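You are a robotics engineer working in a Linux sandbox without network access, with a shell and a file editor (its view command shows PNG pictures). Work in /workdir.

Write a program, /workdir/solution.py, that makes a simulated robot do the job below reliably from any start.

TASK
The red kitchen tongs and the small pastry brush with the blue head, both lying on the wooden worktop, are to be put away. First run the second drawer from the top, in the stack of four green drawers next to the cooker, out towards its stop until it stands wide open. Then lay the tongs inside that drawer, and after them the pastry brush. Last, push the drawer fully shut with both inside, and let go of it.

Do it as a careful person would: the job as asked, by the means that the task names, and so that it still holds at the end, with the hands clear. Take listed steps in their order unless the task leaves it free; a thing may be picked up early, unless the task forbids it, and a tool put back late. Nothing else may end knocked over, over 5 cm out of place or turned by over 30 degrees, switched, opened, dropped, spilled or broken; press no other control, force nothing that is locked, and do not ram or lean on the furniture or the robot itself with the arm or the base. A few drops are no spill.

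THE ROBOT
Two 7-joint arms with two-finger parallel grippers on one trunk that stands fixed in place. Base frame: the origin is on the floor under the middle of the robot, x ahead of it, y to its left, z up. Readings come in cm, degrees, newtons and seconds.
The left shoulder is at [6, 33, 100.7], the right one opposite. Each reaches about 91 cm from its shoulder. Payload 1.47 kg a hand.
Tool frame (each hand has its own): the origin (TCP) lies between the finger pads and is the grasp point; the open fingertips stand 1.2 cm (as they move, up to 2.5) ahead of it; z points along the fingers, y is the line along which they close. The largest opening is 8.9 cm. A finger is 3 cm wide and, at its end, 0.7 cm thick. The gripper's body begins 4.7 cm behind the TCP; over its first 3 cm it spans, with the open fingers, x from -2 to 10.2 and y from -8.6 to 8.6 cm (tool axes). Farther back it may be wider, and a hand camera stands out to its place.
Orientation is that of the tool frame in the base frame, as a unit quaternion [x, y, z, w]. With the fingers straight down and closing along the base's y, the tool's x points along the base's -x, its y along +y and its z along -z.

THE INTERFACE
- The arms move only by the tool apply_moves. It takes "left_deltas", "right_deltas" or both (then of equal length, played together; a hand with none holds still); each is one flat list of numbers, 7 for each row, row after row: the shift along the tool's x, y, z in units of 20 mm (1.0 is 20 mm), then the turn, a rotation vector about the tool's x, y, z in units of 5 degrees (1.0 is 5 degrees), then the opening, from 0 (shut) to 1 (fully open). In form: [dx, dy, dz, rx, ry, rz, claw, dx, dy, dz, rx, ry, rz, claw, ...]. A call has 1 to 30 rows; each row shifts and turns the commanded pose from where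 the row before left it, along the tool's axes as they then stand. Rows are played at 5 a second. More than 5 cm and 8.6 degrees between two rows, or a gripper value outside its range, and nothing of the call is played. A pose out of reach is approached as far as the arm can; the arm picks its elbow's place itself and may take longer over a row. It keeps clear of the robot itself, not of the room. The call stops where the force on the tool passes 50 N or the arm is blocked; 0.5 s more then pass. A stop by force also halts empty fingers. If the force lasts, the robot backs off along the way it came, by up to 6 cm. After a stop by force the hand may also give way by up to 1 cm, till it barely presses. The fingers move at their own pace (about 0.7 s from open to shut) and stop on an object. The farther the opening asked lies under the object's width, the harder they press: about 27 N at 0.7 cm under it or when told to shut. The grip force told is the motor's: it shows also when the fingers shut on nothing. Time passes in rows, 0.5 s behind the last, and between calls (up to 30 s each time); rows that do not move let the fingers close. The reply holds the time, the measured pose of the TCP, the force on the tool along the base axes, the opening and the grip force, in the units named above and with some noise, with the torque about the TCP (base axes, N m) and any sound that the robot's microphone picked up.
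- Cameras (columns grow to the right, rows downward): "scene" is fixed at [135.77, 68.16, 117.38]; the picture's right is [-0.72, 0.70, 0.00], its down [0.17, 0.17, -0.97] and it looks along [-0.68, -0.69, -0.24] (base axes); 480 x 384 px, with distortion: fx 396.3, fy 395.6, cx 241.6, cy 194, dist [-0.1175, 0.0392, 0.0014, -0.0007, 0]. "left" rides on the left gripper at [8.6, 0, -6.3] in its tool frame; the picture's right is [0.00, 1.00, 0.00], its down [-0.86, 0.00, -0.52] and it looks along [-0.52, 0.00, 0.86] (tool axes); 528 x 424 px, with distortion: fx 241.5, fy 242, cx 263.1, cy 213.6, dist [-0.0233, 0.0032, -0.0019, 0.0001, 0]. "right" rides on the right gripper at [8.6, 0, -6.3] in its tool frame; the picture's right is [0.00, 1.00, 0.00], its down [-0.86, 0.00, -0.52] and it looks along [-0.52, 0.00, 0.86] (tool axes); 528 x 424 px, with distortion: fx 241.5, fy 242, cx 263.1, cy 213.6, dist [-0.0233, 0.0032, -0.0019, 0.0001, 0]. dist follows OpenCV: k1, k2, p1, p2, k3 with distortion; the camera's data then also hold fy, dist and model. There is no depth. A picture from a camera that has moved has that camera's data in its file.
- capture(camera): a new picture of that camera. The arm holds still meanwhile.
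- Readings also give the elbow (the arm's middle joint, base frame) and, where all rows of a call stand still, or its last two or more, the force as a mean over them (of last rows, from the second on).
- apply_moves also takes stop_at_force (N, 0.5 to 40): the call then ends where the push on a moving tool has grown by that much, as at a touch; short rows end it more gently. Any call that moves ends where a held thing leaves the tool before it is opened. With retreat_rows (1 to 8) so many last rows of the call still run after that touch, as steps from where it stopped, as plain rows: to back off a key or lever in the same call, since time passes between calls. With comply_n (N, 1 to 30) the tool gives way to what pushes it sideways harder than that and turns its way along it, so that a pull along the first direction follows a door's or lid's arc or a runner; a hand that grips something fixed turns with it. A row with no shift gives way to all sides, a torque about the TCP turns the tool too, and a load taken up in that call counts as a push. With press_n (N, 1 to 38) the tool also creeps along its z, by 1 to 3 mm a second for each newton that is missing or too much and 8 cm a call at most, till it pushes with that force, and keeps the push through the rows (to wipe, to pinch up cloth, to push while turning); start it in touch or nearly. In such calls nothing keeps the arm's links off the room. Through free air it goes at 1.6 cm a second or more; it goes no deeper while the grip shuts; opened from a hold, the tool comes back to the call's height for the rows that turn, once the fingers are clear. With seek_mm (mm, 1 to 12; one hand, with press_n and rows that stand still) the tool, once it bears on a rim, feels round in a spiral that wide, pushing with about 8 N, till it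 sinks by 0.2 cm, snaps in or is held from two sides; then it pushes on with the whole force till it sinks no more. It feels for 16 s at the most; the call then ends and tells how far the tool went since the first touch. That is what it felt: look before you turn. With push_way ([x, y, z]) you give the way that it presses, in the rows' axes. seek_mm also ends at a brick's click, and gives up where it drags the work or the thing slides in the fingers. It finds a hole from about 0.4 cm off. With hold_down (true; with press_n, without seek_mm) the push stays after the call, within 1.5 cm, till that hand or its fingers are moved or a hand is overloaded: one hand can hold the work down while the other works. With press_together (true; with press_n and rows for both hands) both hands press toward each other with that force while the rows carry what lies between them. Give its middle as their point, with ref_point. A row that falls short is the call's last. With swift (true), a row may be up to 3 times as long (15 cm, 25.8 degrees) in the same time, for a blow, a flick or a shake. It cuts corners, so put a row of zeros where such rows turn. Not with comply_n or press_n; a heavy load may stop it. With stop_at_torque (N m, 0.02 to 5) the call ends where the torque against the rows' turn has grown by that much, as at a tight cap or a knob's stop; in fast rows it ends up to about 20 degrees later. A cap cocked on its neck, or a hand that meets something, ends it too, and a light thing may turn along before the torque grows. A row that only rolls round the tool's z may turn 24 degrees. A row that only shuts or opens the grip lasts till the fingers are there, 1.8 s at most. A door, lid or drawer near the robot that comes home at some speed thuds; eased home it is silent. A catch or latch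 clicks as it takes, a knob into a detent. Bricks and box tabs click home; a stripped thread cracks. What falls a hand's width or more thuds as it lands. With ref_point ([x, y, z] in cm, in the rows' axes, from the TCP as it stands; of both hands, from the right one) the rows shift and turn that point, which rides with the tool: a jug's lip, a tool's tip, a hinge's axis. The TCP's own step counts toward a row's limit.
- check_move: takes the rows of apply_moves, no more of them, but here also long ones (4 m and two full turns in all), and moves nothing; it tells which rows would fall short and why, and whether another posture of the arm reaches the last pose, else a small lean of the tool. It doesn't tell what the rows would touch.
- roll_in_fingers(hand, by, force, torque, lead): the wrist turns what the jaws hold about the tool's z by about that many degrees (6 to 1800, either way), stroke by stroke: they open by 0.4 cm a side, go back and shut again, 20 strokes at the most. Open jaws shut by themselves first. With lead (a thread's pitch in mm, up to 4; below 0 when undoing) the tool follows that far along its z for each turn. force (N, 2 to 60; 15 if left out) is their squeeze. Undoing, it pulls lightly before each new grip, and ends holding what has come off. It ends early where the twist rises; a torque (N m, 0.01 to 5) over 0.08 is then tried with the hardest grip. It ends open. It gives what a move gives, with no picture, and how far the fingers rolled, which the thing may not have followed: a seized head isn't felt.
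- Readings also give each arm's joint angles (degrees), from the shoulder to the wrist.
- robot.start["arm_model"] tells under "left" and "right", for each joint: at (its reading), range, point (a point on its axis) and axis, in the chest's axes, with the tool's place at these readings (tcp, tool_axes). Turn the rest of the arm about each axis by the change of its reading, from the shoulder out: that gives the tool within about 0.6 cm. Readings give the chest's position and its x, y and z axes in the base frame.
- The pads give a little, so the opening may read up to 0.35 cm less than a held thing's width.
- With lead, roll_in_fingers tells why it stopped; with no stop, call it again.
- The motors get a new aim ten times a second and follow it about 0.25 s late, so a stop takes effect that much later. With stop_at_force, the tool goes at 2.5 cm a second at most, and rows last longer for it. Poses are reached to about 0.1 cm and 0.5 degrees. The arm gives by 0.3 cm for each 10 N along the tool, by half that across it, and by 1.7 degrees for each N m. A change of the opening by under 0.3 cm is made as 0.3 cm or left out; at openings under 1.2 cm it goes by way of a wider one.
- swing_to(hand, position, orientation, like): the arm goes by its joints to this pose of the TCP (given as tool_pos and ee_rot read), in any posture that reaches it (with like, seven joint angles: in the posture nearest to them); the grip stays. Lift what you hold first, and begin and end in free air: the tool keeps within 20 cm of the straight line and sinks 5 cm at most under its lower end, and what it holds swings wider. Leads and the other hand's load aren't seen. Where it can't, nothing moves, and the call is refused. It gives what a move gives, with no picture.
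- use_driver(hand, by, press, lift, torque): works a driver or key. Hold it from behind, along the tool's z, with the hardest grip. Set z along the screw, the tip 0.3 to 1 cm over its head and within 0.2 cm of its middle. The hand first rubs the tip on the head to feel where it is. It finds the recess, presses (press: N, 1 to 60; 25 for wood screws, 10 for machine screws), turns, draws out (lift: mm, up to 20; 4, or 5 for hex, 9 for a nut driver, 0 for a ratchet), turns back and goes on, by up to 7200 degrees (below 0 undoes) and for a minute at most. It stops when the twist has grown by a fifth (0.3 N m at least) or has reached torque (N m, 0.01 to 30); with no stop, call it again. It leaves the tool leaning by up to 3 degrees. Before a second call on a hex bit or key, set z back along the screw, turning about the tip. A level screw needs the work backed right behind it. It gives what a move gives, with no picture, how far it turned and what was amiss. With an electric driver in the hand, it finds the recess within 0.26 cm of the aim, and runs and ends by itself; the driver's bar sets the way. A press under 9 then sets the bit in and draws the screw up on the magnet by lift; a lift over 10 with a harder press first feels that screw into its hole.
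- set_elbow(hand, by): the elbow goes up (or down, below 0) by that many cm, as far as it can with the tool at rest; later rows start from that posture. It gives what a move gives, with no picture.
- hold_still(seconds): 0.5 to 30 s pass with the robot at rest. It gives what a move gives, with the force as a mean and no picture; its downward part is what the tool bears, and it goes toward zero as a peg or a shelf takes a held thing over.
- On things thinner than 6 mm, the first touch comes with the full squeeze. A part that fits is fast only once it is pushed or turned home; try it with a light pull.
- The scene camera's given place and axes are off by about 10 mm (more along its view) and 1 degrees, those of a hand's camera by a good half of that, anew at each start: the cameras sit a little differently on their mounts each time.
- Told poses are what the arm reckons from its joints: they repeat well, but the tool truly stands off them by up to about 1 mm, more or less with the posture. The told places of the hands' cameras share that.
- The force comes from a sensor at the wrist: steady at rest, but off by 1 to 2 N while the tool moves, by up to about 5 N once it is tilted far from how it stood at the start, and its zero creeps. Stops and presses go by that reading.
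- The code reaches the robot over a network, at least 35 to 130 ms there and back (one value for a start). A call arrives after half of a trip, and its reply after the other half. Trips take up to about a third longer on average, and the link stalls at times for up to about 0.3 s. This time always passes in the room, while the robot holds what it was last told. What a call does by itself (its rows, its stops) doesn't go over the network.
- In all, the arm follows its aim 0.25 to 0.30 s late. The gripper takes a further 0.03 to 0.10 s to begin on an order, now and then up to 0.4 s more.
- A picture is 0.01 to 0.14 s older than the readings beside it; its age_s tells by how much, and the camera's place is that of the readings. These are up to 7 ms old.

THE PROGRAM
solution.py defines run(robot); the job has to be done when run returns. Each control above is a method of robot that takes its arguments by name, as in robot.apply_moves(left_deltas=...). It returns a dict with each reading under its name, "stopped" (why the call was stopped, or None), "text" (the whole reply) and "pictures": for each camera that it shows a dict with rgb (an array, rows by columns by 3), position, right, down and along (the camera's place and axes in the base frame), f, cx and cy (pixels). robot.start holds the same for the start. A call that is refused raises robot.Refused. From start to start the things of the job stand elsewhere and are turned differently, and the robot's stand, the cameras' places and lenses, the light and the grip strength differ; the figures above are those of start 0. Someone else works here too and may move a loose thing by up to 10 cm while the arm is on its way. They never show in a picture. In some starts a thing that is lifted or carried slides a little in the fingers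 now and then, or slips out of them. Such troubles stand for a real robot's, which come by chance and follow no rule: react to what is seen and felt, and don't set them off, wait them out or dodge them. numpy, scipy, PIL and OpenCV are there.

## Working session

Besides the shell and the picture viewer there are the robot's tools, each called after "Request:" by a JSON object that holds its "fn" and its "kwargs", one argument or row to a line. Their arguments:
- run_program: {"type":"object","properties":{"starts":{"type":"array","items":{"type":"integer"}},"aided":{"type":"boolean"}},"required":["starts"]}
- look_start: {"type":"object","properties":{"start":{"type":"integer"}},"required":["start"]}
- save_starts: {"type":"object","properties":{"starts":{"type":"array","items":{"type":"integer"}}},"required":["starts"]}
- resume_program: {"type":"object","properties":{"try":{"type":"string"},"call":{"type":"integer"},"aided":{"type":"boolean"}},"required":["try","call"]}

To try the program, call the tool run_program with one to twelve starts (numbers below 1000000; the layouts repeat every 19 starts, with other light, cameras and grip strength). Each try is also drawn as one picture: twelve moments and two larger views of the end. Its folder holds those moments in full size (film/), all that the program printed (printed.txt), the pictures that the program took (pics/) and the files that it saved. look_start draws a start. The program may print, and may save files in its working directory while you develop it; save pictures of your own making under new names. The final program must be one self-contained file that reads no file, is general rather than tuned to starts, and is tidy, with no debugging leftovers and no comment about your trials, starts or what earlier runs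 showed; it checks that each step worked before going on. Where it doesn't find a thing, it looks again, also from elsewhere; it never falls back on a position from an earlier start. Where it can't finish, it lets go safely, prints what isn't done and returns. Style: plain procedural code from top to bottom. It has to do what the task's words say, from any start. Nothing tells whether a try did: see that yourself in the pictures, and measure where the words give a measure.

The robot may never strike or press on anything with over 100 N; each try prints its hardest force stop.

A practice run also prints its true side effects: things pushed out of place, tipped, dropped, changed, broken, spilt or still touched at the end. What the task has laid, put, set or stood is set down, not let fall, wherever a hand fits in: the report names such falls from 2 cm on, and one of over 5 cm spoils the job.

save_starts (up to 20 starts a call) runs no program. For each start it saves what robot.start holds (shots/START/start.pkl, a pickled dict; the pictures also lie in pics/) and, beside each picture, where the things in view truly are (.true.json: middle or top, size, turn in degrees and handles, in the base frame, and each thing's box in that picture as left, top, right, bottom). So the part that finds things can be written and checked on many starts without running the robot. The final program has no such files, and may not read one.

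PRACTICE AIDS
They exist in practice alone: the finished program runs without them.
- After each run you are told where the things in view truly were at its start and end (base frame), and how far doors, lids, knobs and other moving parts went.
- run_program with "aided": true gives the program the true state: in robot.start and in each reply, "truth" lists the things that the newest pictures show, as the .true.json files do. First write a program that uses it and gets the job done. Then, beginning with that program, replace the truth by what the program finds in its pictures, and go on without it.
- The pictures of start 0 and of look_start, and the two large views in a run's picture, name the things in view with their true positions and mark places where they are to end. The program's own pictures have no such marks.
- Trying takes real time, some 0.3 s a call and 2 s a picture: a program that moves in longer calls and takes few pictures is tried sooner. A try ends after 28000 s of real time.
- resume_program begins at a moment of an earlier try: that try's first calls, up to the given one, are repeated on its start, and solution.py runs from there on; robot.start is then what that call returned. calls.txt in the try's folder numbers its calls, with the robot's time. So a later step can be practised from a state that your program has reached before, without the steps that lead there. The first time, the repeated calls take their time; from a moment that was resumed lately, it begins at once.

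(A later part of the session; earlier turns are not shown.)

```bash
cd /workdir && cat build.sh && cat dev/devlog.py && cat src/a_model.py
```

```text
#!/bin/bash
# build.sh [final]
cd /workdir
if [ "$1" = final ]; then cat src/[a-z]_*.py | grep -v '# DEV$' > solution.py; else cat src/[a-z]_*.py dev/devlog.py > solution.py; fi
python -c "import ast;ast.parse(open('solution.py').read())" && wc -l solution.py


# ---- development logging (not part of the final program)
np.set_printoptions(precision=1, suppress=True, linewidth=200)
import time
def dev_begin():
    S.t0 = time.time()
    S.K = None; S.true = {}
    real = S.robot.capture
    def note(reply):
        for t in reply.get("truth", []) or []:
            S.true[t["name"]] = t
            if t["name"].startswith("second left") and S.K is None:
                n = np.array(t["axis"], float); n /= np.linalg.norm(n)
                h = np.array(t["handles"][0]) - n * t["now"]
                S.K = flat_pose(h[0], h[1], 0, np.degrees(np.arctan2(n[1], n[0])))
        return reply
    note(S.robot.start)
    class Wrap:
        def __init__(s, r): s.r = r
        def __getattr__(s, k): return getattr(s.r, k)
        def capture(s, **kw): return note(s.r.capture(**kw))
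    S.robot = Wrap(S.robot)
def fmt(p): return "[%.1f %.1f %.1f] %.1f" % (*p[:3, 3], heading_of(p))
def trace(hand, what, joints=None):
    k = inverse(S.kitchen) @ tool_of(hand)
    dq = "" if joints is None else " dq %.1f" % np.degrees(abs(joints - joints_of(hand)).max())
    print(f"      {S.now['time_s']:6.1f}/{time.time()-S.t0:.0f}/{time.process_time():.0f} {hand[0]} {what}{dq} K{k[:3,3]} q{np.degrees(joints_of(hand)).round().astype(int)} F{S.kitchen[:3,:3].T @ force_on(hand)} w {width_of(hand)}",
          "room %.1f" % arm_room(hand, joints_of(hand)[None], S.opened)[1][0], (S.now["stopped"] or "").replace("the force on the tool changed by as much as was asked; the commanded pose now lies on the row's line, as far along as the tool got", "GUARD"), *[l for l in S.now["text"].splitlines() if "sound" in l.lower() or "short" in l.lower()])
def report_kitchen(tag):
    print("   kitchen", tag, fmt(S.kitchen), "" if S.K is None else "err " + fmt(inverse(S.K) @ S.kitchen))
def report_thing(thing, pose, score, tag):
    t = S.true.get(thing.name); e = ""
    if t and pose is not None:
        p = flat_pose(*t["handles"][0][:2], pose[2, 3], t["yaw"]) @ shift(1.75) if thing is TONGS else flat_pose(*t["centre"][:2], pose[2, 3], t["yaw"])
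        e = "err " + fmt(inverse(p) @ pose)
    print(f"   {tag} {thing.name} {score:.2f}", "none" if pose is None else fmt(pose) + " K" + fmt(inverse(S.kitchen) @ pose), e, {h: round(float(S.doubt[h]), 2) for h in HANDS})
def report_job(j):
    g = j.after
    print(f"   job {j.hand} cost {j.cost:.1f} at {g[0,3]+2*g[0,2]:.0f},{g[1,3]+2*g[1,2]:.0f} tilt {np.degrees(np.arccos(-g[2,2])):.0f} roll {np.degrees(np.arcsin(g[2,1])):.0f} skew {apart(j.before, j.after)[1]:.0f} open {j.opening:.1f} spare {j.spare:.2f} ->", fmt(inverse(S.kitchen) @ j.target))
"""Put the tongs and the pastry brush away in the second drawer from the top.

Lengths are in cm and poses are 4 x 4 matrices in the robot's base frame.  The
kitchen's frame lies on the floor under the handles of the shut drawers: x points
out of the drawers, y runs along the worktop away from the cooker.  Only shapes
are given here; where the kitchen and the things stand is found in the pictures.
"""
from types import SimpleNamespace

import cv2
import numpy as np
from scipy.optimize import least_squares
from scipy.spatial import cKDTree
from scipy.spatial.transform import Rotation

S = SimpleNamespace()  # what the program knows at the moment; filled by run()

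# ---------------------------------------------------------------- shapes

HANDS = ("left", "right")
UP = np.array([0.0, 0.0, 1.0])
FULL_OPENING = 8.88
HANDLE_OPENING = 3.1
BAR_WIDTH = 1.2
GIVE = 0.02  # by how many cm the arm yields to a newton
WORKTOP_Z = 87.0
DRAWER_FLOOR_Z = 59.2
HANDLE_HEIGHTS = (76.0, 62.4, 48.8, 36.6)
HANDLE_Z = HANDLE_HEIGHTS[1]
DRAWER_TRAVEL = 45.5
DRAWER_INSIDE = np.array([[-53.6, -15.0], [-7.0, 15.0]])

# Boxes are given by two opposite corners.
KITCHEN_BOXES = np.array([
    [[-70, -22, 0], [-4, 260, 84]],       # base units
    [[-70, -22, 83], [0, 260, 87]],       # worktop
    [[-5, -9, 75.2], [0.7, 9, 76.8]],     # top handle
    [[-5, -9, 35], [0.7, 9, 50]],         # lower handles
    [[-5, 19, 0], [-0.5, 65, 83]],        # dishwasher
    [[-5, 24, 62], [3, 60, 68]],          # its handle
    [[-70, -85, 0], [2.5, -22.5, 87]],    # cooker
    [[0, -85, 35], [6.5, -25, 74]],       # its handle and towel
    [[-90, -200, 0], [-59, 260, 250]],    # wall
    [[-70, -80, 134.5], [-18, -17, 250]],  # hood
    [[-70, -80, 141], [-26, 260, 250]],   # wall cupboards
    [[-70, -20, 128], [-42, 260, 250]],   # rail under them
    [[-45, 51, 87], [-19.5, 76, 101]],    # fruit bowl
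    [[-60, 52, 87], [-40, 80, 116]],      # coffee press and carton
    [[135, -200, 0], [300, 260, 250]],    # far side of the aisle
], float)
DRAWER_BOXES = np.array([
    [[-55, -16.5, 56], [-5.8, 16.5, 59.2]],   # floor
    [[-55, -16.5, 56], [-5.8, -15, 66]],      # sides
    [[-55, 15, 56], [-5.8, 16.5, 66]],
    [[-7, -19.2, 56], [-4, 19.2, 69.4]],      # front
    [[-4, -9, 61.6], [0.7, 9, 63.2]],         # handle
], float)
TRUNK_BOXES = np.array([
    [[-13, -46.5, 66.5], [18.5, 46.5, 74]],   # plate
    [[-8, -8, 0], [8, 8, 67]],                # column
    [[-13, -4, 74], [-5, 4, 165]],            # mast
    [[-13, -8, 152], [8, 8, 180]],            # head
    [[-0.5, 26.5, 74], [12.5, 39.5, 94]],     # arm bases
    [[-0.5, -39.5, 74], [12.5, -26.5, 94]],
], float)
# Housing, wrist and camera as balls (x, y, z, radius) in the tool frame.
HAND_BALLS = np.array([
    [0, 2.5, -9.5, 4.4], [0, -2.5, -9.5, 4.4], [0, 0, -14, 5], [0, 0, -19, 5],
    [0, 0, -24.5, 6], [8.9, 0, -7.2, 3.4], [6, 0, -9.5, 2.5], [-4.5, 0, -10, 2.8]])


def grid(xs, ys, zs):
    """All points with these coordinates."""
    return np.stack(np.meshgrid(xs, ys, zs), -1).reshape(-1, 3).astype(float)


def both_sides(xs, ys, z):
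    """Points at (x, y, z) and their mirror images at -y."""
    xs, ys, zs = np.broadcast_arrays(xs, ys, z)
    return np.vstack([np.column_stack([xs, side * ys, zs]) for side in (1, -1)])


def tongs_arms(xs, z, outward=0.0):
    xs = np.asarray(xs, float)
    return both_sides(xs, 1.72 + 0.118 * xs + outward, z)


def brush_outline(outward):
    xs = np.arange(-9.5, 4.1, 0.9)
    return both_sides(xs, 0.83 + 0.09 * np.maximum(xs, 0) + outward, 0.7)


def handle_bow(z, outward=0.0):
    ys = np.array([0.7, 2.1, 3.5, 4.9, 6.2, 7.3, 7.7, 7.8])
    xs = np.array([0, -0.03, -0.1, -0.25, -0.5, -1.2, -2.3, -3.4])
    return both_sides(xs, ys + outward, z)


def handle_marks(heights):
    return [
        ("brass", 1.0, np.vstack([handle_bow(z + d) for z in heights for d in (-0.25, 0.25)])),
        ("brass", -0.7, np.vstack([handle_bow(z + d)[[0, 1, 2, 3, 8, 9, 10, 11]]
                                   for z in heights for d in (-2.0, 2.0)])),
        ("brass", -0.3, np.vstack([handle_bow(z, 1.6)[[5, 6, 7, 13, 14, 15]] for z in heights]))]


# A mark is (colour, weight, points): that colour speaks for or against a pose there.
KITCHEN_MARKS = [
    ("wood", 1.0, grid([-2, -12, -28], np.arange(-19, 62, 10), [87])),
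    ("wood", -0.7, grid([9, 18], np.arange(-20, 62, 16), [87])),
    ("wood", -0.5, grid([-4, -14, -28], [-26, -36], [88])),
    ("green", 1.0, grid([-4], [-15, -11, 11, 15], [22, 32, 43, 56, 69, 78])),
    ("green", -0.7, grid([-3], [23, 32, 45, -26, -35], [25, 45, 70]))]
SEAMS = grid([-4], [-18, -15, -12, 12, 15, 18], [69.45, 55.8, 42.25])
STACK_MARKS = handle_marks(HANDLE_HEIGHTS) + [
    ("seam", 0.4, np.vstack([SEAMS, grid([-4], [-19.3], np.arange(30, 76, 9))])),
    ("green", 0.3, grid([-4], [-13, 0, 13], [28, 43, 56, 69]))]

# A thing's frame lies on its support, under its balance point, with x along it.
# A grip is (x, y, heading, opening, width when shut, cost); those that cost
# FAR_GRIP or more are too far from the balance point to carry it into the drawer.
FAR_GRIP = 2.0
TONGS = SimpleNamespace(
    name="tongs", colour="red", height=3.0, top_lean=22, finger_gap=0.45,
    boxes=np.array([[[-12.5, -2, 0], [0, 2, 4.5]], [[0, -3.7, 0], [15.2, 3.7, 4.5]]]),
    outline=tongs_arms(np.linspace(-12.5, 15.2, 9), 0, 0.5),
    marks=[("red", 0.65, np.vstack([tongs_arms(np.arange(-9, 4.6, 1.5), z) for z in (1.0, 2.0)])),
           ("red", 0.35, np.vstack([tongs_arms([10, 11.5, 13, 14.3], 1.5), [[-11, 0, 2.8]]])),
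           ("red", -0.4, np.vstack([tongs_arms([5.7, 7, 8.5, 16], 1.5), [[-14, 0, 1.5]]])),
           ("red", -0.6, np.vstack([tongs_arms(np.arange(-10, 15, 4), 1.5, 2.2),
                                    grid([5, 8, 11, 14], [0], [1.5])]))],
    grips=np.array([
        [0, 0, 0, 7.2, 1.2, 0], [-2, 0, 0, 7.0, 1.2, 0.8], [2, 0, 0, 7.6, 1.2, 0.8],
        [-5, 0, 0, 6.4, 1.3, 2.0], [-8, 0, 0, 5.8, 1.4, 2.5], [4, 0, 0, 8.0, 1.2, 2.0],
        [7, 2.55, 7, 4.4, 0.5, 3.5], [7, -2.55, -7, 4.4, 0.5, 3.5],
        [12, 3.15, 7, 4.8, 0.5, 4.0], [12, -3.15, -7, 4.8, 0.5, 4.0]]))
BRUSH = SimpleNamespace(
    name="pastry brush", colour="blue", height=1.2, top_lean=7, finger_gap=0.2,
    boxes=np.array([[[-10.3, -1.2, 0], [4.3, 1.2, 2.7]], [[4.3, -1.8, 0], [10.3, 1.8, 2.7]]]),
    outline=both_sides(np.linspace(-10.3, 10.3, 7), [0.9, 0.9, 0.9, 1, 1.8, 1.8, 1.8], 0),
    marks=[("blue", 0.7, grid([4.7, 6, 7.3, 8.6, 9.8], [-1.4, 0, 1.4], [0.8])),
           ("blue", -0.7, np.vstack([both_sides([5, 6.5, 8, 9.5], 2.4, 0.8),
                                     grid([3.5, 11], [-1.2, 0, 1.2], [0.8])])),
           ("edge", 0.6, brush_outline(0.0)),
           ("edge", -0.3, brush_outline(1.3)),
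           ("edge", -0.15, grid(np.arange(-8, 3.1, 1.5), [0], [1.0])),
           ("spot", 0.12, np.array([[-9.35, 0, 0.9]]))],
    grips=np.array([
        [0, 0, 0, 5.0, 1.9, 0], [-2.5, 0, 0, 5.0, 1.7, 0.4], [-5, 0, 0, 5.0, 1.7, 1.4],
        [-8, 0, 0, 5.0, 1.7, 2.5], [2, 0, 0, 5.6, 2.2, 0.8], [6, 0, 0, 6.4, 3.4, 3.0]]))


# ---------------------------------------------------------------- poses

def make_pose(position, rotation):
    position, rotation = np.asarray(position, float), np.asarray(rotation, float)
    shape = np.broadcast_shapes(position.shape[:-1], rotation.shape[:-2])
    pose = np.tile(np.eye(4), shape + (1, 1))
    pose[..., :3, :3], pose[..., :3, 3] = rotation, position
    return pose


def shift(x=0.0, y=0.0, z=0.0):
    return make_pose(np.stack(np.broadcast_arrays(x, y, z), -1), np.eye(3))


def turn(axis, degrees):
    vectors = np.radians(np.asarray(degrees, float))[..., None] * np.eye(3)["xyz".index(axis)]
    return make_pose(np.zeros(3), Rotation.from_rotvec(vectors).as_matrix())


def flat_pose(x, y, z, heading):
    return shift(x, y, z) @ turn("z", heading)


def inverse(pose):
    return np.linalg.inv(pose)


def place(pose, points):
    """Points (..., n, 3) of the pose's frame in the frame that the pose is given in."""
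    return np.asarray(points) @ np.swapaxes(pose[..., :3, :3], -1, -2) + pose[..., None, :3, 3]


def heading_of(pose):
    return np.degrees(np.arctan2(pose[..., 1, 0], pose[..., 0, 0]))


def difference(a, b):
    """The shift and the turn (a rotation vector) from pose a to pose b, in base axes."""
    spin = Rotation.from_matrix(b[..., :3, :3] @ np.swapaxes(a[..., :3, :3], -1, -2))
    return b[..., :3, 3] - a[..., :3, 3], spin.as_rotvec()


def apart(a, b):
    """How many cm and degrees lie between two poses."""
    way, spin = difference(a, b)
    return np.linalg.norm(way, axis=-1), np.degrees(np.linalg.norm(spin, axis=-1))


def between(a, b, part):
    way, spin = difference(a, b)
    return make_pose(a[..., :3, 3] + part * way,
                     Rotation.from_rotvec(part * spin).as_matrix() @ a[..., :3, :3])
```

```bash
cd /workdir && cat src/b_see.py
```

```text
# ---------------------------------------------------------------- seeing

def ramp(values, low, high):
    return np.clip((values - low) / (high - low), 0, 1).astype(np.float32)


def colour_maps(rgb):
    """For each colour that matters, how well every pixel shows it (0 to 1)."""
    logs = np.log(cv2.GaussianBlur(rgb.astype(np.float32), (0, 0), 0.7) + 4)
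    warm, yellow, light = logs[..., 0] - logs[..., 1], logs[..., 1] - logs[..., 2], logs[..., 1]
    around = np.log(cv2.medianBlur(rgb, 31).astype(np.float32) + 4)
    glow = warm + yellow - (around[..., 0] - around[..., 2])
    shine = light - around[..., 1]
    slope = np.hypot(cv2.Sobel(light, cv2.CV_32F, 1, 0), cv2.Sobel(light, cv2.CV_32F, 0, 1)) / 8
    hollow = cv2.morphologyEx(np.ascontiguousarray(light), cv2.MORPH_BLACKHAT, np.ones((13, 13)))
    return {
        "wood": ramp(yellow, 0.16, 0.23) * ramp(warm, 0.08, 0.14) * ramp(light, 4.2, 4.5),
        "green": ramp(yellow - warm, 0.05, 0.1) * ramp(warm, 0.2, 0.13) * ramp(light, 5.2, 5.0),
        "red": ramp(warm - 0.6 * yellow, 0.3, 0.7),
        "blue": ramp(yellow, -0.04, -0.22) * ramp(light, 3.2, 3.6),
        "brass": np.maximum(ramp(glow, 0.08, 0.35), ramp(shine, 0.35, 0.7)),
        "edge": slope / (slope + 0.025),
        "seam": ramp(cv2.GaussianBlur(hollow, (0, 0), 0.8), 0.04, 0.25),
        "spot": ramp(cv2.GaussianBlur(hollow, (0, 0), 1.0), 0.1, 0.5)}


def make_view(camera, picture):
    axes = np.column_stack([picture["right"], picture["down"], picture["along"]])
    return SimpleNamespace(
        camera=camera, maps=colour_maps(picture["rgb"]),
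        told=make_pose(picture["position"], Rotation.from_matrix(axes).as_matrix()),
        lens=np.array([[picture["f"], 0, picture["cx"]],
                       [0, picture.get("fy", picture["f"]), picture["cy"]], [0, 0, 1]]),
        dist=np.array(picture.get("dist", np.zeros(5)), float))


def mount_error(values):
    return make_pose(values[:3], Rotation.from_rotvec(np.radians(values[3:])).as_matrix())


def camera_pose(view):
    return view.told @ mount_error(S.mount[view.camera])


def pixel_rays(view, pixels):
    """Unit rays through these pixels, in the camera's axes."""
    flat = cv2.undistortPoints(np.reshape(pixels, (-1, 1, 2)).astype(float), view.lens, view.dist)
    rays = np.column_stack([flat.reshape(-1, 2), np.ones(len(flat))])
    return rays / np.linalg.norm(rays, axis=1, keepdims=True)


def project(view, points):
    """Pixel columns and rows of points in the camera's frame; far outside if not in view."""
    depth = np.maximum(points[..., 2], 1e-3)
    x, y = np.clip(points[..., 0] / depth, -2, 2), np.clip(points[..., 1] / depth, -2, 2)
    k1, k2, p1, p2, k3 = view.dist
    r = x * x + y * y
    scale = 1 + r * (k1 + r * (k2 + r * k3))
    column = view.lens[0, 0] * (x * scale + 2 * p1 * x * y + p2 * (r + 2 * x * x)) + view.lens[0, 2]
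    row = view.lens[1, 1] * (y * scale + p1 * (r + 2 * y * y) + 2 * p2 * x * y) + view.lens[1, 2]
    return np.where(points[..., 2] > 2, column, -99).astype(np.float32), row.astype(np.float32)


def ray_misses(values, pairs):
    """By how many pixels the rays of matched features pass each other, given a mount error."""
    error, misses = mount_error(values), []
    for first, second, rays_a, rays_b in pairs:
        a, b = first.told @ error, second.told @ error
        base = (a[:3, 3] - b[:3, 3]) / np.linalg.norm(a[:3, 3] - b[:3, 3])
        ray_b = rays_b @ b[:3, :3].T
        normal_a, normal_b = np.cross(base, rays_a @ a[:3, :3].T), np.cross(base, ray_b)
        size = np.sqrt((normal_a ** 2).sum(1) + (normal_b ** 2).sum(1)) + 1e-6
        misses.append(first.lens[0, 0] * (normal_a * ray_b).sum(1) / size)
    return np.concatenate(misses)


def mount_misfit(values, pairs, scale):
    """Ray misses with little weight on false matches, and the size of the error itself."""
    misses = ray_misses(values, pairs)
    damped = np.sign(misses) * 0.4 * np.sqrt(np.log1p((misses / scale) ** 2))
    return np.concatenate([damped, values])


def calibrate(view, rgb):
    """Refine how a hand's camera sits on its mount from features shared with earlier views."""
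    hand = view.camera
    sift = cv2.SIFT_create(1200, contrastThreshold=0.012, enable_precise_upscale=True)
    features, view.codes = sift.detectAndCompute(cv2.cvtColor(rgb, cv2.COLOR_RGB2GRAY), None)
    if len(features) < 20:
        return
    view.rays = pixel_rays(view, [feature.pt for feature in features])
    for other in S.views[hand]:
        if apart(view.told, other.told)[0] < 5:
            continue
        matches = [(m.queryIdx, m.trainIdx)
                   for m, rival in cv2.BFMatcher().knnMatch(view.codes, other.codes, k=2)
                   if m.distance < 0.75 * rival.distance]
        ours, theirs = np.array(matches, int).reshape(-1, 2).T
        rays_a, rays_b = view.rays[ours], other.rays[theirs]
        usable = np.linalg.norm(rays_a - rays_b, axis=1) > 0.02  # not on the gripper itself
        usable &= abs(ray_misses(S.mount[hand], [(view, other, rays_a, rays_b)])) < 12
        if usable.sum() >= 12:
            chosen = S.rng.permutation(np.flatnonzero(usable))[:60]
            S.pairs[hand].append((view, other, rays_a[chosen], rays_b[chosen]))
    S.views[hand].append(view)
    if not S.pairs[hand]:
        return
    for scale in (3.0, 1.0, 0.4):
        fit = least_squares(mount_misfit, S.mount[hand], args=(S.pairs[hand], scale))
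        S.mount[hand] = fit.x
    S.doubt[hand] = 0.5 * np.sqrt(np.diag(np.linalg.inv(fit.jac.T @ fit.jac))).max()


def agreement(views, marks, poses):
    """How well the marks, laid at each of the poses, agree with the views."""
    total = np.zeros(len(poses))
    for view in views:
        seen_from_camera = inverse(camera_pose(view)) @ poses
        for colour, weight, points in marks:
            columns, rows = project(view, place(seen_from_camera, points))
            total += weight * cv2.remap(view.maps[colour], columns, rows, cv2.INTER_LINEAR).mean(1)
    return total / len(views)


def refine(views, marks, poses, size, degrees, rounds=9):
    """Slide and turn each pose on its level to agree better; give the best one and its score."""
    count, tries = len(poses), 60
    for step in 0.72 ** np.arange(rounds):
        x, y, heading = S.rng.normal(size=(3, count * tries)) * step * [[size], [size], [degrees]]
        nudges = flat_pose(x, y, 0, heading).reshape(count, tries, 4, 4)
        nudges[:, 0] = np.eye(4)
        options = poses[:, None] @ nudges
        scores = agreement(views, marks, options.reshape(-1, 4, 4)).reshape(count, tries)
        poses = options[np.arange(count), scores.argmax(1)]
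    best = scores.max(1).argmax()
    return poses[best], scores[best].max()


def search(views, marks, guesses, size, degrees):
    """Refine the best guess of every heading; give the best outcome and its score."""
    scores = agreement(views, marks, guesses)
    sectors = heading_of(guesses) // 24
    leaders = [np.where(sectors == sector, scores, -9).argmax() for sector in np.unique(sectors)]
    return refine(views, marks, guesses[leaders], size, degrees)


def spot_kitchen(views):
    """The kitchen's rough pose, from the worktop's wood and the drawers' green."""
    out, along, heading = grid(np.arange(25, 110, 7), np.arange(-98, 99, 7), np.arange(0, 360, 6)).T
    return search(views, KITCHEN_MARKS, inverse(flat_pose(out, along, 0, heading)), 4, 4)


def spot_stack(views, near):
    """The kitchen's exact pose, from the four handles."""
    x, y, heading = grid(np.arange(-12, 12, 0.7), np.arange(-15, 16, 1.5), np.arange(-15, 16, 3)).T
    guesses = near @ flat_pose(x, y, 0, heading)
    leaders = np.argsort(-agreement(views, STACK_MARKS, guesses))[:6]
    return refine(views, STACK_MARKS, guesses[leaders], 0.7, 2, rounds=12)


def spot_drawer(views):
    """How far the second drawer's handle stands out, and the score of that."""
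    outs = np.arange(-1.5, DRAWER_TRAVEL + 2, 0.1)
    scores = agreement(views, handle_marks([HANDLE_Z]), S.kitchen @ shift(outs))
    return outs[scores.argmax()], scores.max()


def in_drawer(points, margin):
    """Whether points of the base frame lie over the drawer's floor, that far from its walls."""
    local = place(inverse(S.kitchen @ shift(S.opened)), points)[..., :2]
    return ((local > DRAWER_INSIDE[0] + margin) & (local < DRAWER_INSIDE[1] - margin)).all(-1)


def on_worktop(points, margin):
    x, y, _ = np.moveaxis(place(inverse(S.kitchen), points), -1, 0)
    return (x > -60 + margin) & (x < -margin) & (y > -80 + margin) & (y < 100 - margin)


def spot_thing(views, thing):
    """The pose of a thing on the worktop or on the drawer's floor, and its score."""
    best = None, 0.0
    model = thing.marks[0][2]
    for level, supports in ((WORKTOP_Z, on_worktop), (DRAWER_FLOOR_Z, in_drawer)):
        spots = [np.zeros((0, 3))]
        for view in views:
            rows, columns = np.nonzero(view.maps[thing.colour] > 0.5)
            if len(rows):
                camera = camera_pose(view)
                rays = pixel_rays(view, np.column_stack([columns, rows])) @ camera[:3, :3].T
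                reach = (level + thing.height / 2 - camera[2, 3]) / np.minimum(rays[:, 2], -1e-6)
                points = (camera[:3, 3] + reach[:, None] * rays)[reach > 0]
                spots.append(points[supports(points, -3)])
        spots = np.vstack(spots)
        if len(spots) < 5:
            continue
        count = 12000
        x, y, _ = S.rng.choice(spots, count).T
        model_x, model_y, _ = S.rng.choice(model, count).T
        guesses = flat_pose(x, y, level, S.rng.uniform(-180, 180, count)) @ shift(-model_x, -model_y)
        pose, score = search(views, thing.marks, guesses, 0.8, 5)
        if score > best[1]:
            best = pose, score
    return best
```

```bash
cd /workdir && cat src/c_plan.py src/d_choose.py
```

```text
# ---------------------------------------------------------------- planning

# The joint angles that plans keep within, well inside the arm's own ranges.
JOINTS_LOW = np.radians([-158, -95, -150, 36, -155, -60, -155])
JOINTS_HIGH = np.radians([158, 98, 150, 160, 155, 135, 155])
ARM_RADII = np.array([7.5, 7.5, 6, 8, 9.5, 7, 7, 10])
DOWN = turn("y", 180)
HANDLE = SimpleNamespace(name="handle")


def other(hand):
    return HANDS[hand == "left"]


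def make_arm(start, hand):
    """The arm's joint axes, and a stock of postures from which to look for others."""
    model = start["arm_model"][hand]
    chest = make_pose(start["chest position"], np.transpose(start["chest axes"]))
    axes = np.array(model["axis"]) @ chest[:3, :3].T
    tool_axes = Rotation.from_matrix(np.transpose(model["tool_axes"])).as_matrix()
    arm = SimpleNamespace(
        zero=np.radians(model["at"]), points=place(chest, model["point"]),
        axes=axes / np.linalg.norm(axes, axis=1, keepdims=True),
        tool=chest @ make_pose(model["tcp"], tool_axes))
    stock = S.rng.uniform(np.radians([-130, -60, -90, 40, -130, -20, 0]),
                          np.radians([130, 95, 90, 155, 130, 130, 0]), (60000, 7))
    poses = forward(arm, stock)[0]
    useful = (poses[:, 2, 2] < -0.2) & (poses[:, 0, 3] > 0)
    arm.stock, arm.stock_poses = stock[useful], poses[useful]
    arm.index = cKDTree(wrist_and_tip(arm.stock_poses))
    return arm


def wrist_and_tip(poses):
    return place(poses, [[0, 0, -24.7], [0, 0, 0]]).reshape(poses.shape[:-2] + (6,))


def forward(arm, joints):
    """Tool poses, and the points and axes of the joints, for rows of joint angles."""
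    rotation, offset = np.tile(np.eye(3), (len(joints), 1, 1)), np.zeros((len(joints), 3))
    points, axes = [], []
    for point, axis, angles in zip(arm.points, arm.axes, (joints - arm.zero).T):
        points.append(rotation @ point + offset)
        axes.append(rotation @ axis)
        rotation = rotation @ Rotation.from_rotvec(angles[:, None] * axis).as_matrix()
        offset = points[-1] - rotation @ point
    return make_pose(offset, rotation) @ arm.tool, np.stack(points, 1), np.stack(axes, 1)


def solve(arm, joints, goals, steps):
    """Bring the tool to the goals by the least joint motion; also tell where that worked."""
    for _ in range(steps):
        poses, points, axes = forward(arm, joints)
        way, spin = difference(poses, goals)
        effect = np.concatenate([np.cross(axes, poses[:, None, :3, 3] - points) / 100, axes], 2)
        wanted = np.concatenate([way / 100, spin], 1)[:, :, None]
        square = np.swapaxes(effect, 1, 2) @ effect + 2e-5 * np.eye(6)
        change = (effect @ np.linalg.solve(square, wanted))[:, :, 0]
        joints = joints + change / np.maximum(1, abs(change).max(1, keepdims=True) / 0.4)
    cm, degrees = apart(forward(arm, joints)[0], goals)
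    allowed = ((joints > JOINTS_LOW) & (joints < JOINTS_HIGH)).all(1)
    return joints, allowed & (cm < 0.15) & (degrees < 0.5)


def first_guesses(arm, goals, count):
    """For each goal that many stock postures near it, with the last joint turned to suit."""
    nearest = arm.index.query(wrist_and_tip(goals), count)[1]
    roll = heading_of(inverse(arm.stock_poses[nearest]) @ goals[:, None])
    joints = arm.stock[nearest]
    joints[..., 6] = np.radians(roll) * np.sign(arm.axes[6] @ arm.tool[:3, 2])
    return joints.reshape(-1, 7)


def within_reach(arm, poses):
    x, y, z = np.moveaxis(place(inverse(poses), arm.points[:1])[..., 0, :], -1, 0)
    return np.hypot(z + 24.7, np.hypot(x, y) - 7.6) < 64.4


def fingertips(opening):
    """The outer corners of the fingertips in the tool frame."""
    opening = np.asarray(opening, float)[..., None]
    ahead = np.sqrt(5.5 ** 2 - (opening / 2 - 0.894) ** 2) - 3.0
    across = (opening / 2 + 0.7) * [1, 1, -1, -1]
    return np.stack(np.broadcast_arrays([1.5, -1.5, 1.5, -1.5], across, ahead), -1)


def hand_balls(poses, opening):
    """Centres and radii of balls that cover the gripper but for its fingertips."""
    sides = np.array([1, -1, 1, -1])
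    across = sides * (np.asarray(opening, float)[..., None] / 2 + [1.7, 1.7, 2, 2])
    knuckles = np.stack(np.broadcast_arrays(0, across, [-4, -4, -6.7, -6.7]), -1)
    centres = np.concatenate([place(poses, HAND_BALLS[:, :3]), place(poses, knuckles)], -2)
    return centres, np.append(HAND_BALLS[:, 3], [1.7, 1.7, 2.2, 2.2])


def arm_balls(points, axes):
    """Centres of balls with ARM_RADII that cover the arm from the wrist to the shoulder."""
    shoulder, upper, elbow, wrist = np.moveaxis(points[:, 1:5], 1, 0)
    back = axes[:, 4] * np.sign(((elbow - wrist) * axes[:, 4]).sum(1))[:, None]
    return np.stack([wrist + cm * back for cm in (0, 7, 15, 24)]
                    + [elbow, (shoulder + 3 * upper) / 4, (shoulder + upper) / 2, shoulder], 1)


def all_balls(hand, joints):
    poses, points, axes = forward(S.arms[hand], joints[None])
    centres, radii = hand_balls(poses[0], FULL_OPENING)
    return np.vstack([centres, arm_balls(points, axes)[0]]), np.append(radii, ARM_RADII)


def box_distance(points, frame, boxes):
    """Distance from each point to the nearest of the boxes, which are given in that frame."""
    x, y, z = np.moveaxis(place(inverse(frame), points), -1, 0).astype(np.float32)
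    nearest = np.inf
    for low, high in boxes.astype(np.float32):
        nearest = np.minimum(nearest, sum((values - np.clip(values, a, b)) ** 2
                                          for values, a, b in zip((x, y, z), low, high)))
    return np.sqrt(nearest)


def ball_gaps(centres, radii, other_centres, other_radii):
    gaps = np.linalg.norm(centres[..., :, None, :] - other_centres[..., None, :, :], axis=-1)
    return (gaps - other_radii - np.reshape(radii, (-1, 1))).min((-1, -2))


def room(hand, centres, radii, opened, handled):
    """The least gap from these balls to all but the thing handled; the other arm is at rest."""
    furniture = [(S.kitchen, KITCHEN_BOXES), (S.kitchen @ shift(opened),
                 DRAWER_BOXES[:-1] if handled is HANDLE else DRAWER_BOXES)]
    things = [(thing.pose, thing.boxes) for thing in (TONGS, BRUSH)
              if thing.pose is not None and handled is not thing and handled is not HANDLE]
    gaps = [box_distance(centres, *solid) - S.vague for solid in furniture]
    gaps += [box_distance(centres, *solid) for solid in things + [(np.eye(4), TRUNK_BOXES)]]
    return np.minimum((np.min(gaps, 0) - radii).min(-1),
                      ball_gaps(centres, radii, *S.parked[other(hand)]) - 1)


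def hand_room(hand, poses, opening, opened, handled=None, load=None):
    """The room round the gripper's body, and that round its fingertips and its load.

    Fingertips and load may bear on a support, so they count as a little higher than they are.
    """
    tips = place(poses, fingertips(opening))
    if load is not None:
        tips = np.concatenate([tips, place(poses, load)], -2)
    return (room(hand, *hand_balls(poses, opening), opened, handled),
            room(hand, tips + 1.5 * UP, 0.0, opened, handled))


def arm_room(hand, joints, opened):
    """The tool poses, and the room round the arm and between the gripper and the upper arm."""
    poses, points, axes = forward(S.arms[hand], joints)
    centres = arm_balls(points, axes)
    folded = ball_gaps(*hand_balls(poses, FULL_OPENING), centres[:, -3:], ARM_RADII[-3:])
    return poses, np.minimum(room(hand, centres[:, :-2], ARM_RADII[:-2], opened, HANDLE), folded)


def strain(joints):
    """A cost that grows towards the ends of the joints' ranges and with a twisted arm."""
    spare = np.minimum(joints - JOINTS_LOW, JOINTS_HIGH - joints)
    return (np.clip(1 - spare / 0.4, 0, 1) ** 2).sum(-1) + 0.3 * joints[..., 2] ** 2


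def follow_routes(hand, routes, opening, opened=None, handled=None, load=None, starts=None):
    """Work out how the arm would follow routes of tool poses, from the starts or any posture.

    Gives the numbers of the routes that it can follow (one for each way to do so), the
    joint angles along them, and costs for strain and for want of room.
    """
    arm, count, length = S.arms[hand], len(routes), routes.shape[1]
    opened = np.broadcast_to(S.opened if opened is None else opened, length)
    opening = np.broadcast_to(opening, count)
    which = np.flatnonzero(within_reach(arm, routes).all(1))
    tightest = np.full(count, np.inf)
    for step in reversed(range(length)):
        body, tips = hand_room(hand, routes[which, step], opening[which], opened[step], handled,
                               None if load is None else load[which])
        tightest[which] = np.minimum(tightest[which], body)
        which = which[(body > 0.8) & (tips > 0.6)]
    if starts is not None:
        track = starts[which, None]
    elif len(which):
        track = first_guesses(arm, routes[which, 0], 8)[:, None]
        which = np.repeat(which, 8)
    tightest, worst = tightest[which], np.zeros(len(which))
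    for step in range(length):
        if not len(which):
            return which, np.zeros((0, length, 7)), np.zeros(0)
        joints, good = solve(arm, track[:, -1], routes[which, step], 4 if step else 8)
        gap = arm_room(hand, joints, opened[step])[1]
        good &= (gap > 1.0) & ((abs(joints - track[:, -1]).max(1) < 0.5) | (step == 0))
        track = np.concatenate([track, joints[:, None]], 1)[good]
        tightest, worst = np.minimum(tightest, gap)[good], np.maximum(worst, strain(joints))[good]
        which = which[good]
    return which, track[:, 1:], worst + 0.4 * np.clip(4 - tightest, 0, 4)


def travel_cost(hand, goals):
    return 0.15 * np.linalg.norm((goals - joints_of(hand)) * [2, 2, 1.5, 1.5, 1, 1, 0.7], axis=-1)


def best_route(hands, routes, costs, opening, opened=None, handled=None):
    """The cheapest way for one of the hands to follow one of the routes, or None."""
    ways = []
    for hand in hands:
        order = np.argsort(costs[hand])
        order = order[within_reach(S.arms[hand], routes[order]).all(1)]
        for first in range(0, len(order), 120):
            batch = order[first:first + 120]
            which, track, extra = follow_routes(hand, routes[batch], opening, opened, handled)
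            if len(which):
                total = costs[hand][batch[which]] + extra + travel_cost(hand, track[:, 0])
                best = total.argmin()
                ways.append(SimpleNamespace(hand=hand, route=routes[batch[which[best]]],
                                            track=track[best], cost=total[best]))
                break
    return min(ways, key=lambda way: way.cost, default=None)


def make_routes(corners, steps):
    """Routes of poses (route, step, 4, 4) through the corners, with so many steps a leg."""
    corners = np.broadcast_arrays(*corners)
    poses = [corners[0]]
    for a, b, count in zip(corners, corners[1:], steps):
        poses += [between(a, b, part / count) for part in range(1, count + 1)]
    return np.stack(poses, 1)


def free_path(hand, start, goal, opening):
    """Postures between which the arm can swing straight from start to goal, or None."""
    def clearance(joints):
        poses, gap = arm_room(hand, joints.reshape(-1, 7), S.opened)
        gaps = np.min([gap, *hand_room(hand, poses, opening, S.opened)], 0)
        return gaps.reshape(joints.shape[:-1])

    at_start, at_goal = clearance(np.array([start, goal])) - 0.5
    parts = np.linspace(0, 3, 43)
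    blend = np.maximum(0, 1 - abs(parts[:, None] - np.arange(4)))
    for spread in (0, 0.15, 0.25, 0.35, 0.5, 0.5, 0.7, 0.7, 0.9, 0.9, 0.5, 0.7):
        count = 120 if spread else 1
        corners = np.tile(np.linspace(start, goal, 4), (count, 1, 1))
        detour = S.rng.normal(size=(count, 1, 7)) + 0.6 * S.rng.normal(size=(count, 2, 7))
        if spread:
            corners[:, 1:3] = np.clip(corners[:, 1:3] + spread * detour, JOINTS_LOW, JOINTS_HIGH)
        paths = blend @ corners
        from_start, to_goal = (abs(paths - end)[..., :6].max(-1) for end in (start, goal))
        needed = np.minimum(4, np.minimum(at_start + 6 * from_start, at_goal + 6 * to_goal))
        clear = (clearance(paths) >= needed).all(1)
        if clear.any():
            lengths = np.linalg.norm(np.diff(corners, axis=1), axis=2).sum(1)
            return corners[np.where(clear, lengths, np.inf).argmin()] if spread else [start, goal]
    return None


def spread_round(limit, count):
    """Random values within the limit either way, many of them small."""
    return S.rng.uniform(-limit, limit, count) * S.rng.choice([0.2, 0.6, 1, 1], count)


def plan_rest(hand):
    """A posture with the hand high up at its own side."""
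    count = 300
    x, y, z = S.rng.uniform([22, 38, 104], [36, 52, 114], (count, 3)).T
    side = 1 if hand == "left" else -1
    poses = flat_pose(x, side * y, z, S.rng.uniform(-180, 180, count)) @ DOWN
    return best_route([hand], poses[:, None], {hand: np.hypot(x - 30, y - 46) / 15}, FULL_OPENING)


def plan_look(hands, point, side, nearest):
    """A way to see the point from about that side (kitchen axes), unlike earlier looks."""
    count = 3000
    heading, spin = S.rng.uniform(-180, 180, (2, count))
    lean, distance = S.rng.uniform([0, nearest], [60, nearest + 30], (count, 2)).T
    ray = np.array([-0.63, 0, 0.777])  # passes well clear of the fingers
    poses = (shift(*point) @ turn("z", heading) @ turn("y", lean) @ turn("z", spin) @ DOWN
             @ shift(*(-np.array([8.6, 0, -6.3]) - distance[:, None] * ray).T))
    facing = -(poses[:, :3, :3] @ ray) @ (S.kitchen[:3, :3] @ side) / np.linalg.norm(side)
    cost = (np.degrees(np.arccos(np.clip(facing, -1, 1))) / 25) ** 2 + (distance - nearest) / 10
    costs = {}
    for hand in hands:
        alike = [np.clip(1 - apart(poses, earlier)[1] / 55, 0, 1) for earlier in S.looks[hand][-4:]]
        costs[hand] = cost + 3 * np.max(alike, 0, initial=0) + 1.0 * (hand != S.busy)
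    return best_route(hands, poses[:, None], costs, FULL_OPENING)


def plan_slide(start, end):
    """A way to take the handle, move it from one opening to another, and leave it."""
    count = 4000
    tilt, yaw, along = S.rng.uniform([35, -42, -2.5], [58, 42, 2.5], (count, 3)).T
    rolling = S.rng.uniform(0, 22, count) * (S.rng.random(count) < 0.3)
    facing = turn("y", -90) @ turn("z", 90) @ turn("y", yaw) @ turn("z", S.rng.choice([0, 180], count))
    first, last = (S.kitchen @ shift(out + 0.2, along, HANDLE_Z)
                   @ turn("y", -tilt - rolling * out / DRAWER_TRAVEL) @ facing @ shift(z=-0.8)
                   for out in (start, end))
    routes = make_routes([first @ shift(z=-5), first, last, last @ shift(z=-5)], [1, 10, 1])
    opened = np.concatenate([[start], np.linspace(start, end, 11), [end]])
    cost = ((tilt - 46) / 12) ** 2 + (yaw / 32) ** 2 + abs(along) / 4 + rolling / 6
    return best_route(HANDS, routes, dict.fromkeys(HANDS, cost), HANDLE_OPENING, opened, HANDLE)


def random_grips(thing, count, far):
    """Grips on the thing: tool poses in its frame before and after the fingers line it up."""
    choices = thing.grips[far | (thing.grips[:, 5] < FAR_GRIP)]
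    x, y, heading, opening, shut, cost = S.rng.choice(choices, count).T
    pitch, roll = spread_round(52, count), spread_round(thing.top_lean, count)
    skew = spread_round(25 if far else 10, count)
    opening = np.minimum(FULL_OPENING, opening + 0.05 * abs(skew) + 0.01 * abs(pitch))
    lean = turn("x", roll) @ turn("y", pitch) @ DOWN @ turn("z", S.rng.choice([0, 180], count))
    lean = shift(*(-2 * lean[:, :3, 2] * [1, 1, 0]).T) @ lean
    depths = -place(lean, fingertips(np.linspace(opening, shut, 5)))[..., 2].min(-1)
    height = depths.max(0) + thing.finger_gap
    return SimpleNamespace(
        before=flat_pose(x, y, height, heading + skew) @ lean,
        after=flat_pose(x, y, height, heading) @ lean,
        opening=opening, shut=shut, spare=height - depths[0],
        cost=cost + (pitch / 32) ** 2 + 2.5 * (roll / thing.top_lean) ** 2 + 0.3 * (skew / 8) ** 2)


def hover_over(grasp):
    return shift(z=4) @ grasp @ shift(z=-7)


def gap_to_other(thing, places):
    rival = BRUSH if thing is TONGS else TONGS
    if rival.pose is None:
        return np.full(len(places), np.inf)
    return box_distance(place(places, thing.outline), rival.pose, rival.boxes).min(1)


def drawer_places(thing):
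    """Places on the drawer's floor, and costs that favour room round them and beside them."""
    out, along, heading = S.rng.uniform([3, -12, -180], [37, 12, 180], (8000, 3)).T
    local = flat_pose(out, along, DRAWER_FLOOR_Z, heading)
    x, y, _ = np.moveaxis(place(local, thing.outline), -1, 0)
    front, side = DRAWER_INSIDE[1]
    gap = np.min([x - 0.7, S.opened + front - x, side - abs(y)], 0).min(1)
    gap = np.minimum(gap, gap_to_other(thing, S.kitchen @ local))
    beside = side + np.maximum(y.min(1), -y.max(1))
    cost = 0.25 * np.clip(4.5 - gap, 0, 3) ** 2 + 0.2 * np.clip(16 - beside, 0, 16) * (thing is TONGS)
    return (S.kitchen @ local)[gap > 1.7], cost[gap > 1.7]


def awkwardness(poses):
    """How hard it is to grip a thing at these poses from straight above."""
    ways = [poses[..., :2, 3] - S.arms[hand].points[0, :2] for hand in HANDS]
    beyond = np.min([abs(np.linalg.norm(way, axis=-1) - 55) for way in ways], 0) - 8
    return np.maximum(beyond, 0) / 2


def worktop_places(thing):
    """Handier places on the worktop, and their costs."""
    out, along, heading = S.rng.uniform([-35, -15, -180], [-5, 52, 180], (6000, 3)).T
    local = flat_pose(out, along, WORKTOP_Z, heading)
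    x, y, _ = np.moveaxis(place(local, thing.outline), -1, 0)
    places = S.kitchen @ local
    cm, degrees = apart(thing.pose, places)
    good = (x.max(1) < 1) & (y.min(1) > -20) & (gap_to_other(thing, places) > 5)
    good &= awkwardness(places) < awkwardness(thing.pose) - 1.5
    return places[good], (awkwardness(places) + cm / 25 + degrees / 90)[good]


def carry_routes(lifted, targets, grips):
    """Routes from the lifted tool poses to the targets: low over the worktop, then the drawer."""
    lifted = lifted @ inverse(grips)
    over = targets.copy()
    over[:, 2, 3] = lifted[:, 2, 3]
    gate = between(lifted, over, 0.6)
    if over[0, 2, 3] > targets[0, 2, 3] + 20:
        along = np.clip((inverse(S.kitchen) @ lifted[0])[1, 3], -8, 8)
        gate[:, :3, 3] = place(S.kitchen, [[-5, along, over[0, 2, 3]]])
    corners = [pose @ grips for pose in (lifted, gate, over, shift(z=3) @ targets, targets)]
    return make_routes(corners + [hover_over(corners[-1])], [9, 6, 6, 1, 2])


def plan_carry(thing, targets, target_costs, far):
    """The cheapest way to pick the thing up and lay it at one of the targets, or None."""
    if not len(targets):
        return None
    grips = random_grips(thing, 8000, far)
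    grasps = thing.pose @ grips.before
    lifted = shift(z=3.5 if thing.pose[2, 3] > WORKTOP_Z - 1 else 12) @ grasps
    picks = make_routes([hover_over(grasps), shift(z=4) @ grasps, grasps, lifted], [2, 1, 1])
    jobs = []
    for hand in HANDS:
        order = np.argsort(grips.cost)
        order = order[within_reach(S.arms[hand], picks[order]).all(1)]
        tries = 0
        for first in range(0, min(len(order), 1200), 120):
            batch = order[first:first + 120]
            which, track, extra = follow_routes(hand, picks[batch], grips.opening[batch], handled=thing)
            if not len(which):
                continue
            costs = grips.cost[batch[which]] + extra + travel_cost(hand, track[:, 0])
            way, target = S.rng.integers([len(which), len(targets)], size=(4000, 2)).T
            turning = apart(thing.pose, targets[target])[1]
            costs = costs[way] + target_costs[target] + turning / 150
            chosen = np.argsort(costs)[np.r_[:150, 150:3150:20]]
            way, target, costs = way[chosen], target[chosen], costs[chosen]
            grip = batch[which[way]]
            routes = carry_routes(lifted[grip], targets[target], grips.after[grip])
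            load = place(inverse(grips.after[grip]), thing.outline)
            done, onward, extra = follow_routes(hand, routes[:, :-2], grips.opening[grip],
                                                handled=thing, load=load, starts=track[way, -1])
            if len(done):
                best = done[(costs[done] + extra).argmin()]
                jobs.append(SimpleNamespace(
                    hand=hand, cost=(costs[done] + extra).min(), posture=track[way[best], 0],
                    source=thing.pose, target=targets[target[best]], route=routes[best],
                    **{key: values[grip[best]] for key, values in vars(grips).items() if key != "cost"}))
            tries += 1
            if len(done) or tries == 3:
                break
    return min(jobs, key=lambda job: job.cost, default=None)


def plan_job(thing):
    """Carry the thing into the drawer if that goes well, else first to a handier place."""
    direct = plan_carry(thing, *drawer_places(thing), far=False)
    if (direct and direct.cost < 7) or thing.pose[2, 3] < WORKTOP_Z - 1:
        return direct
    return plan_carry(thing, *worktop_places(thing), far=True) or direct
```

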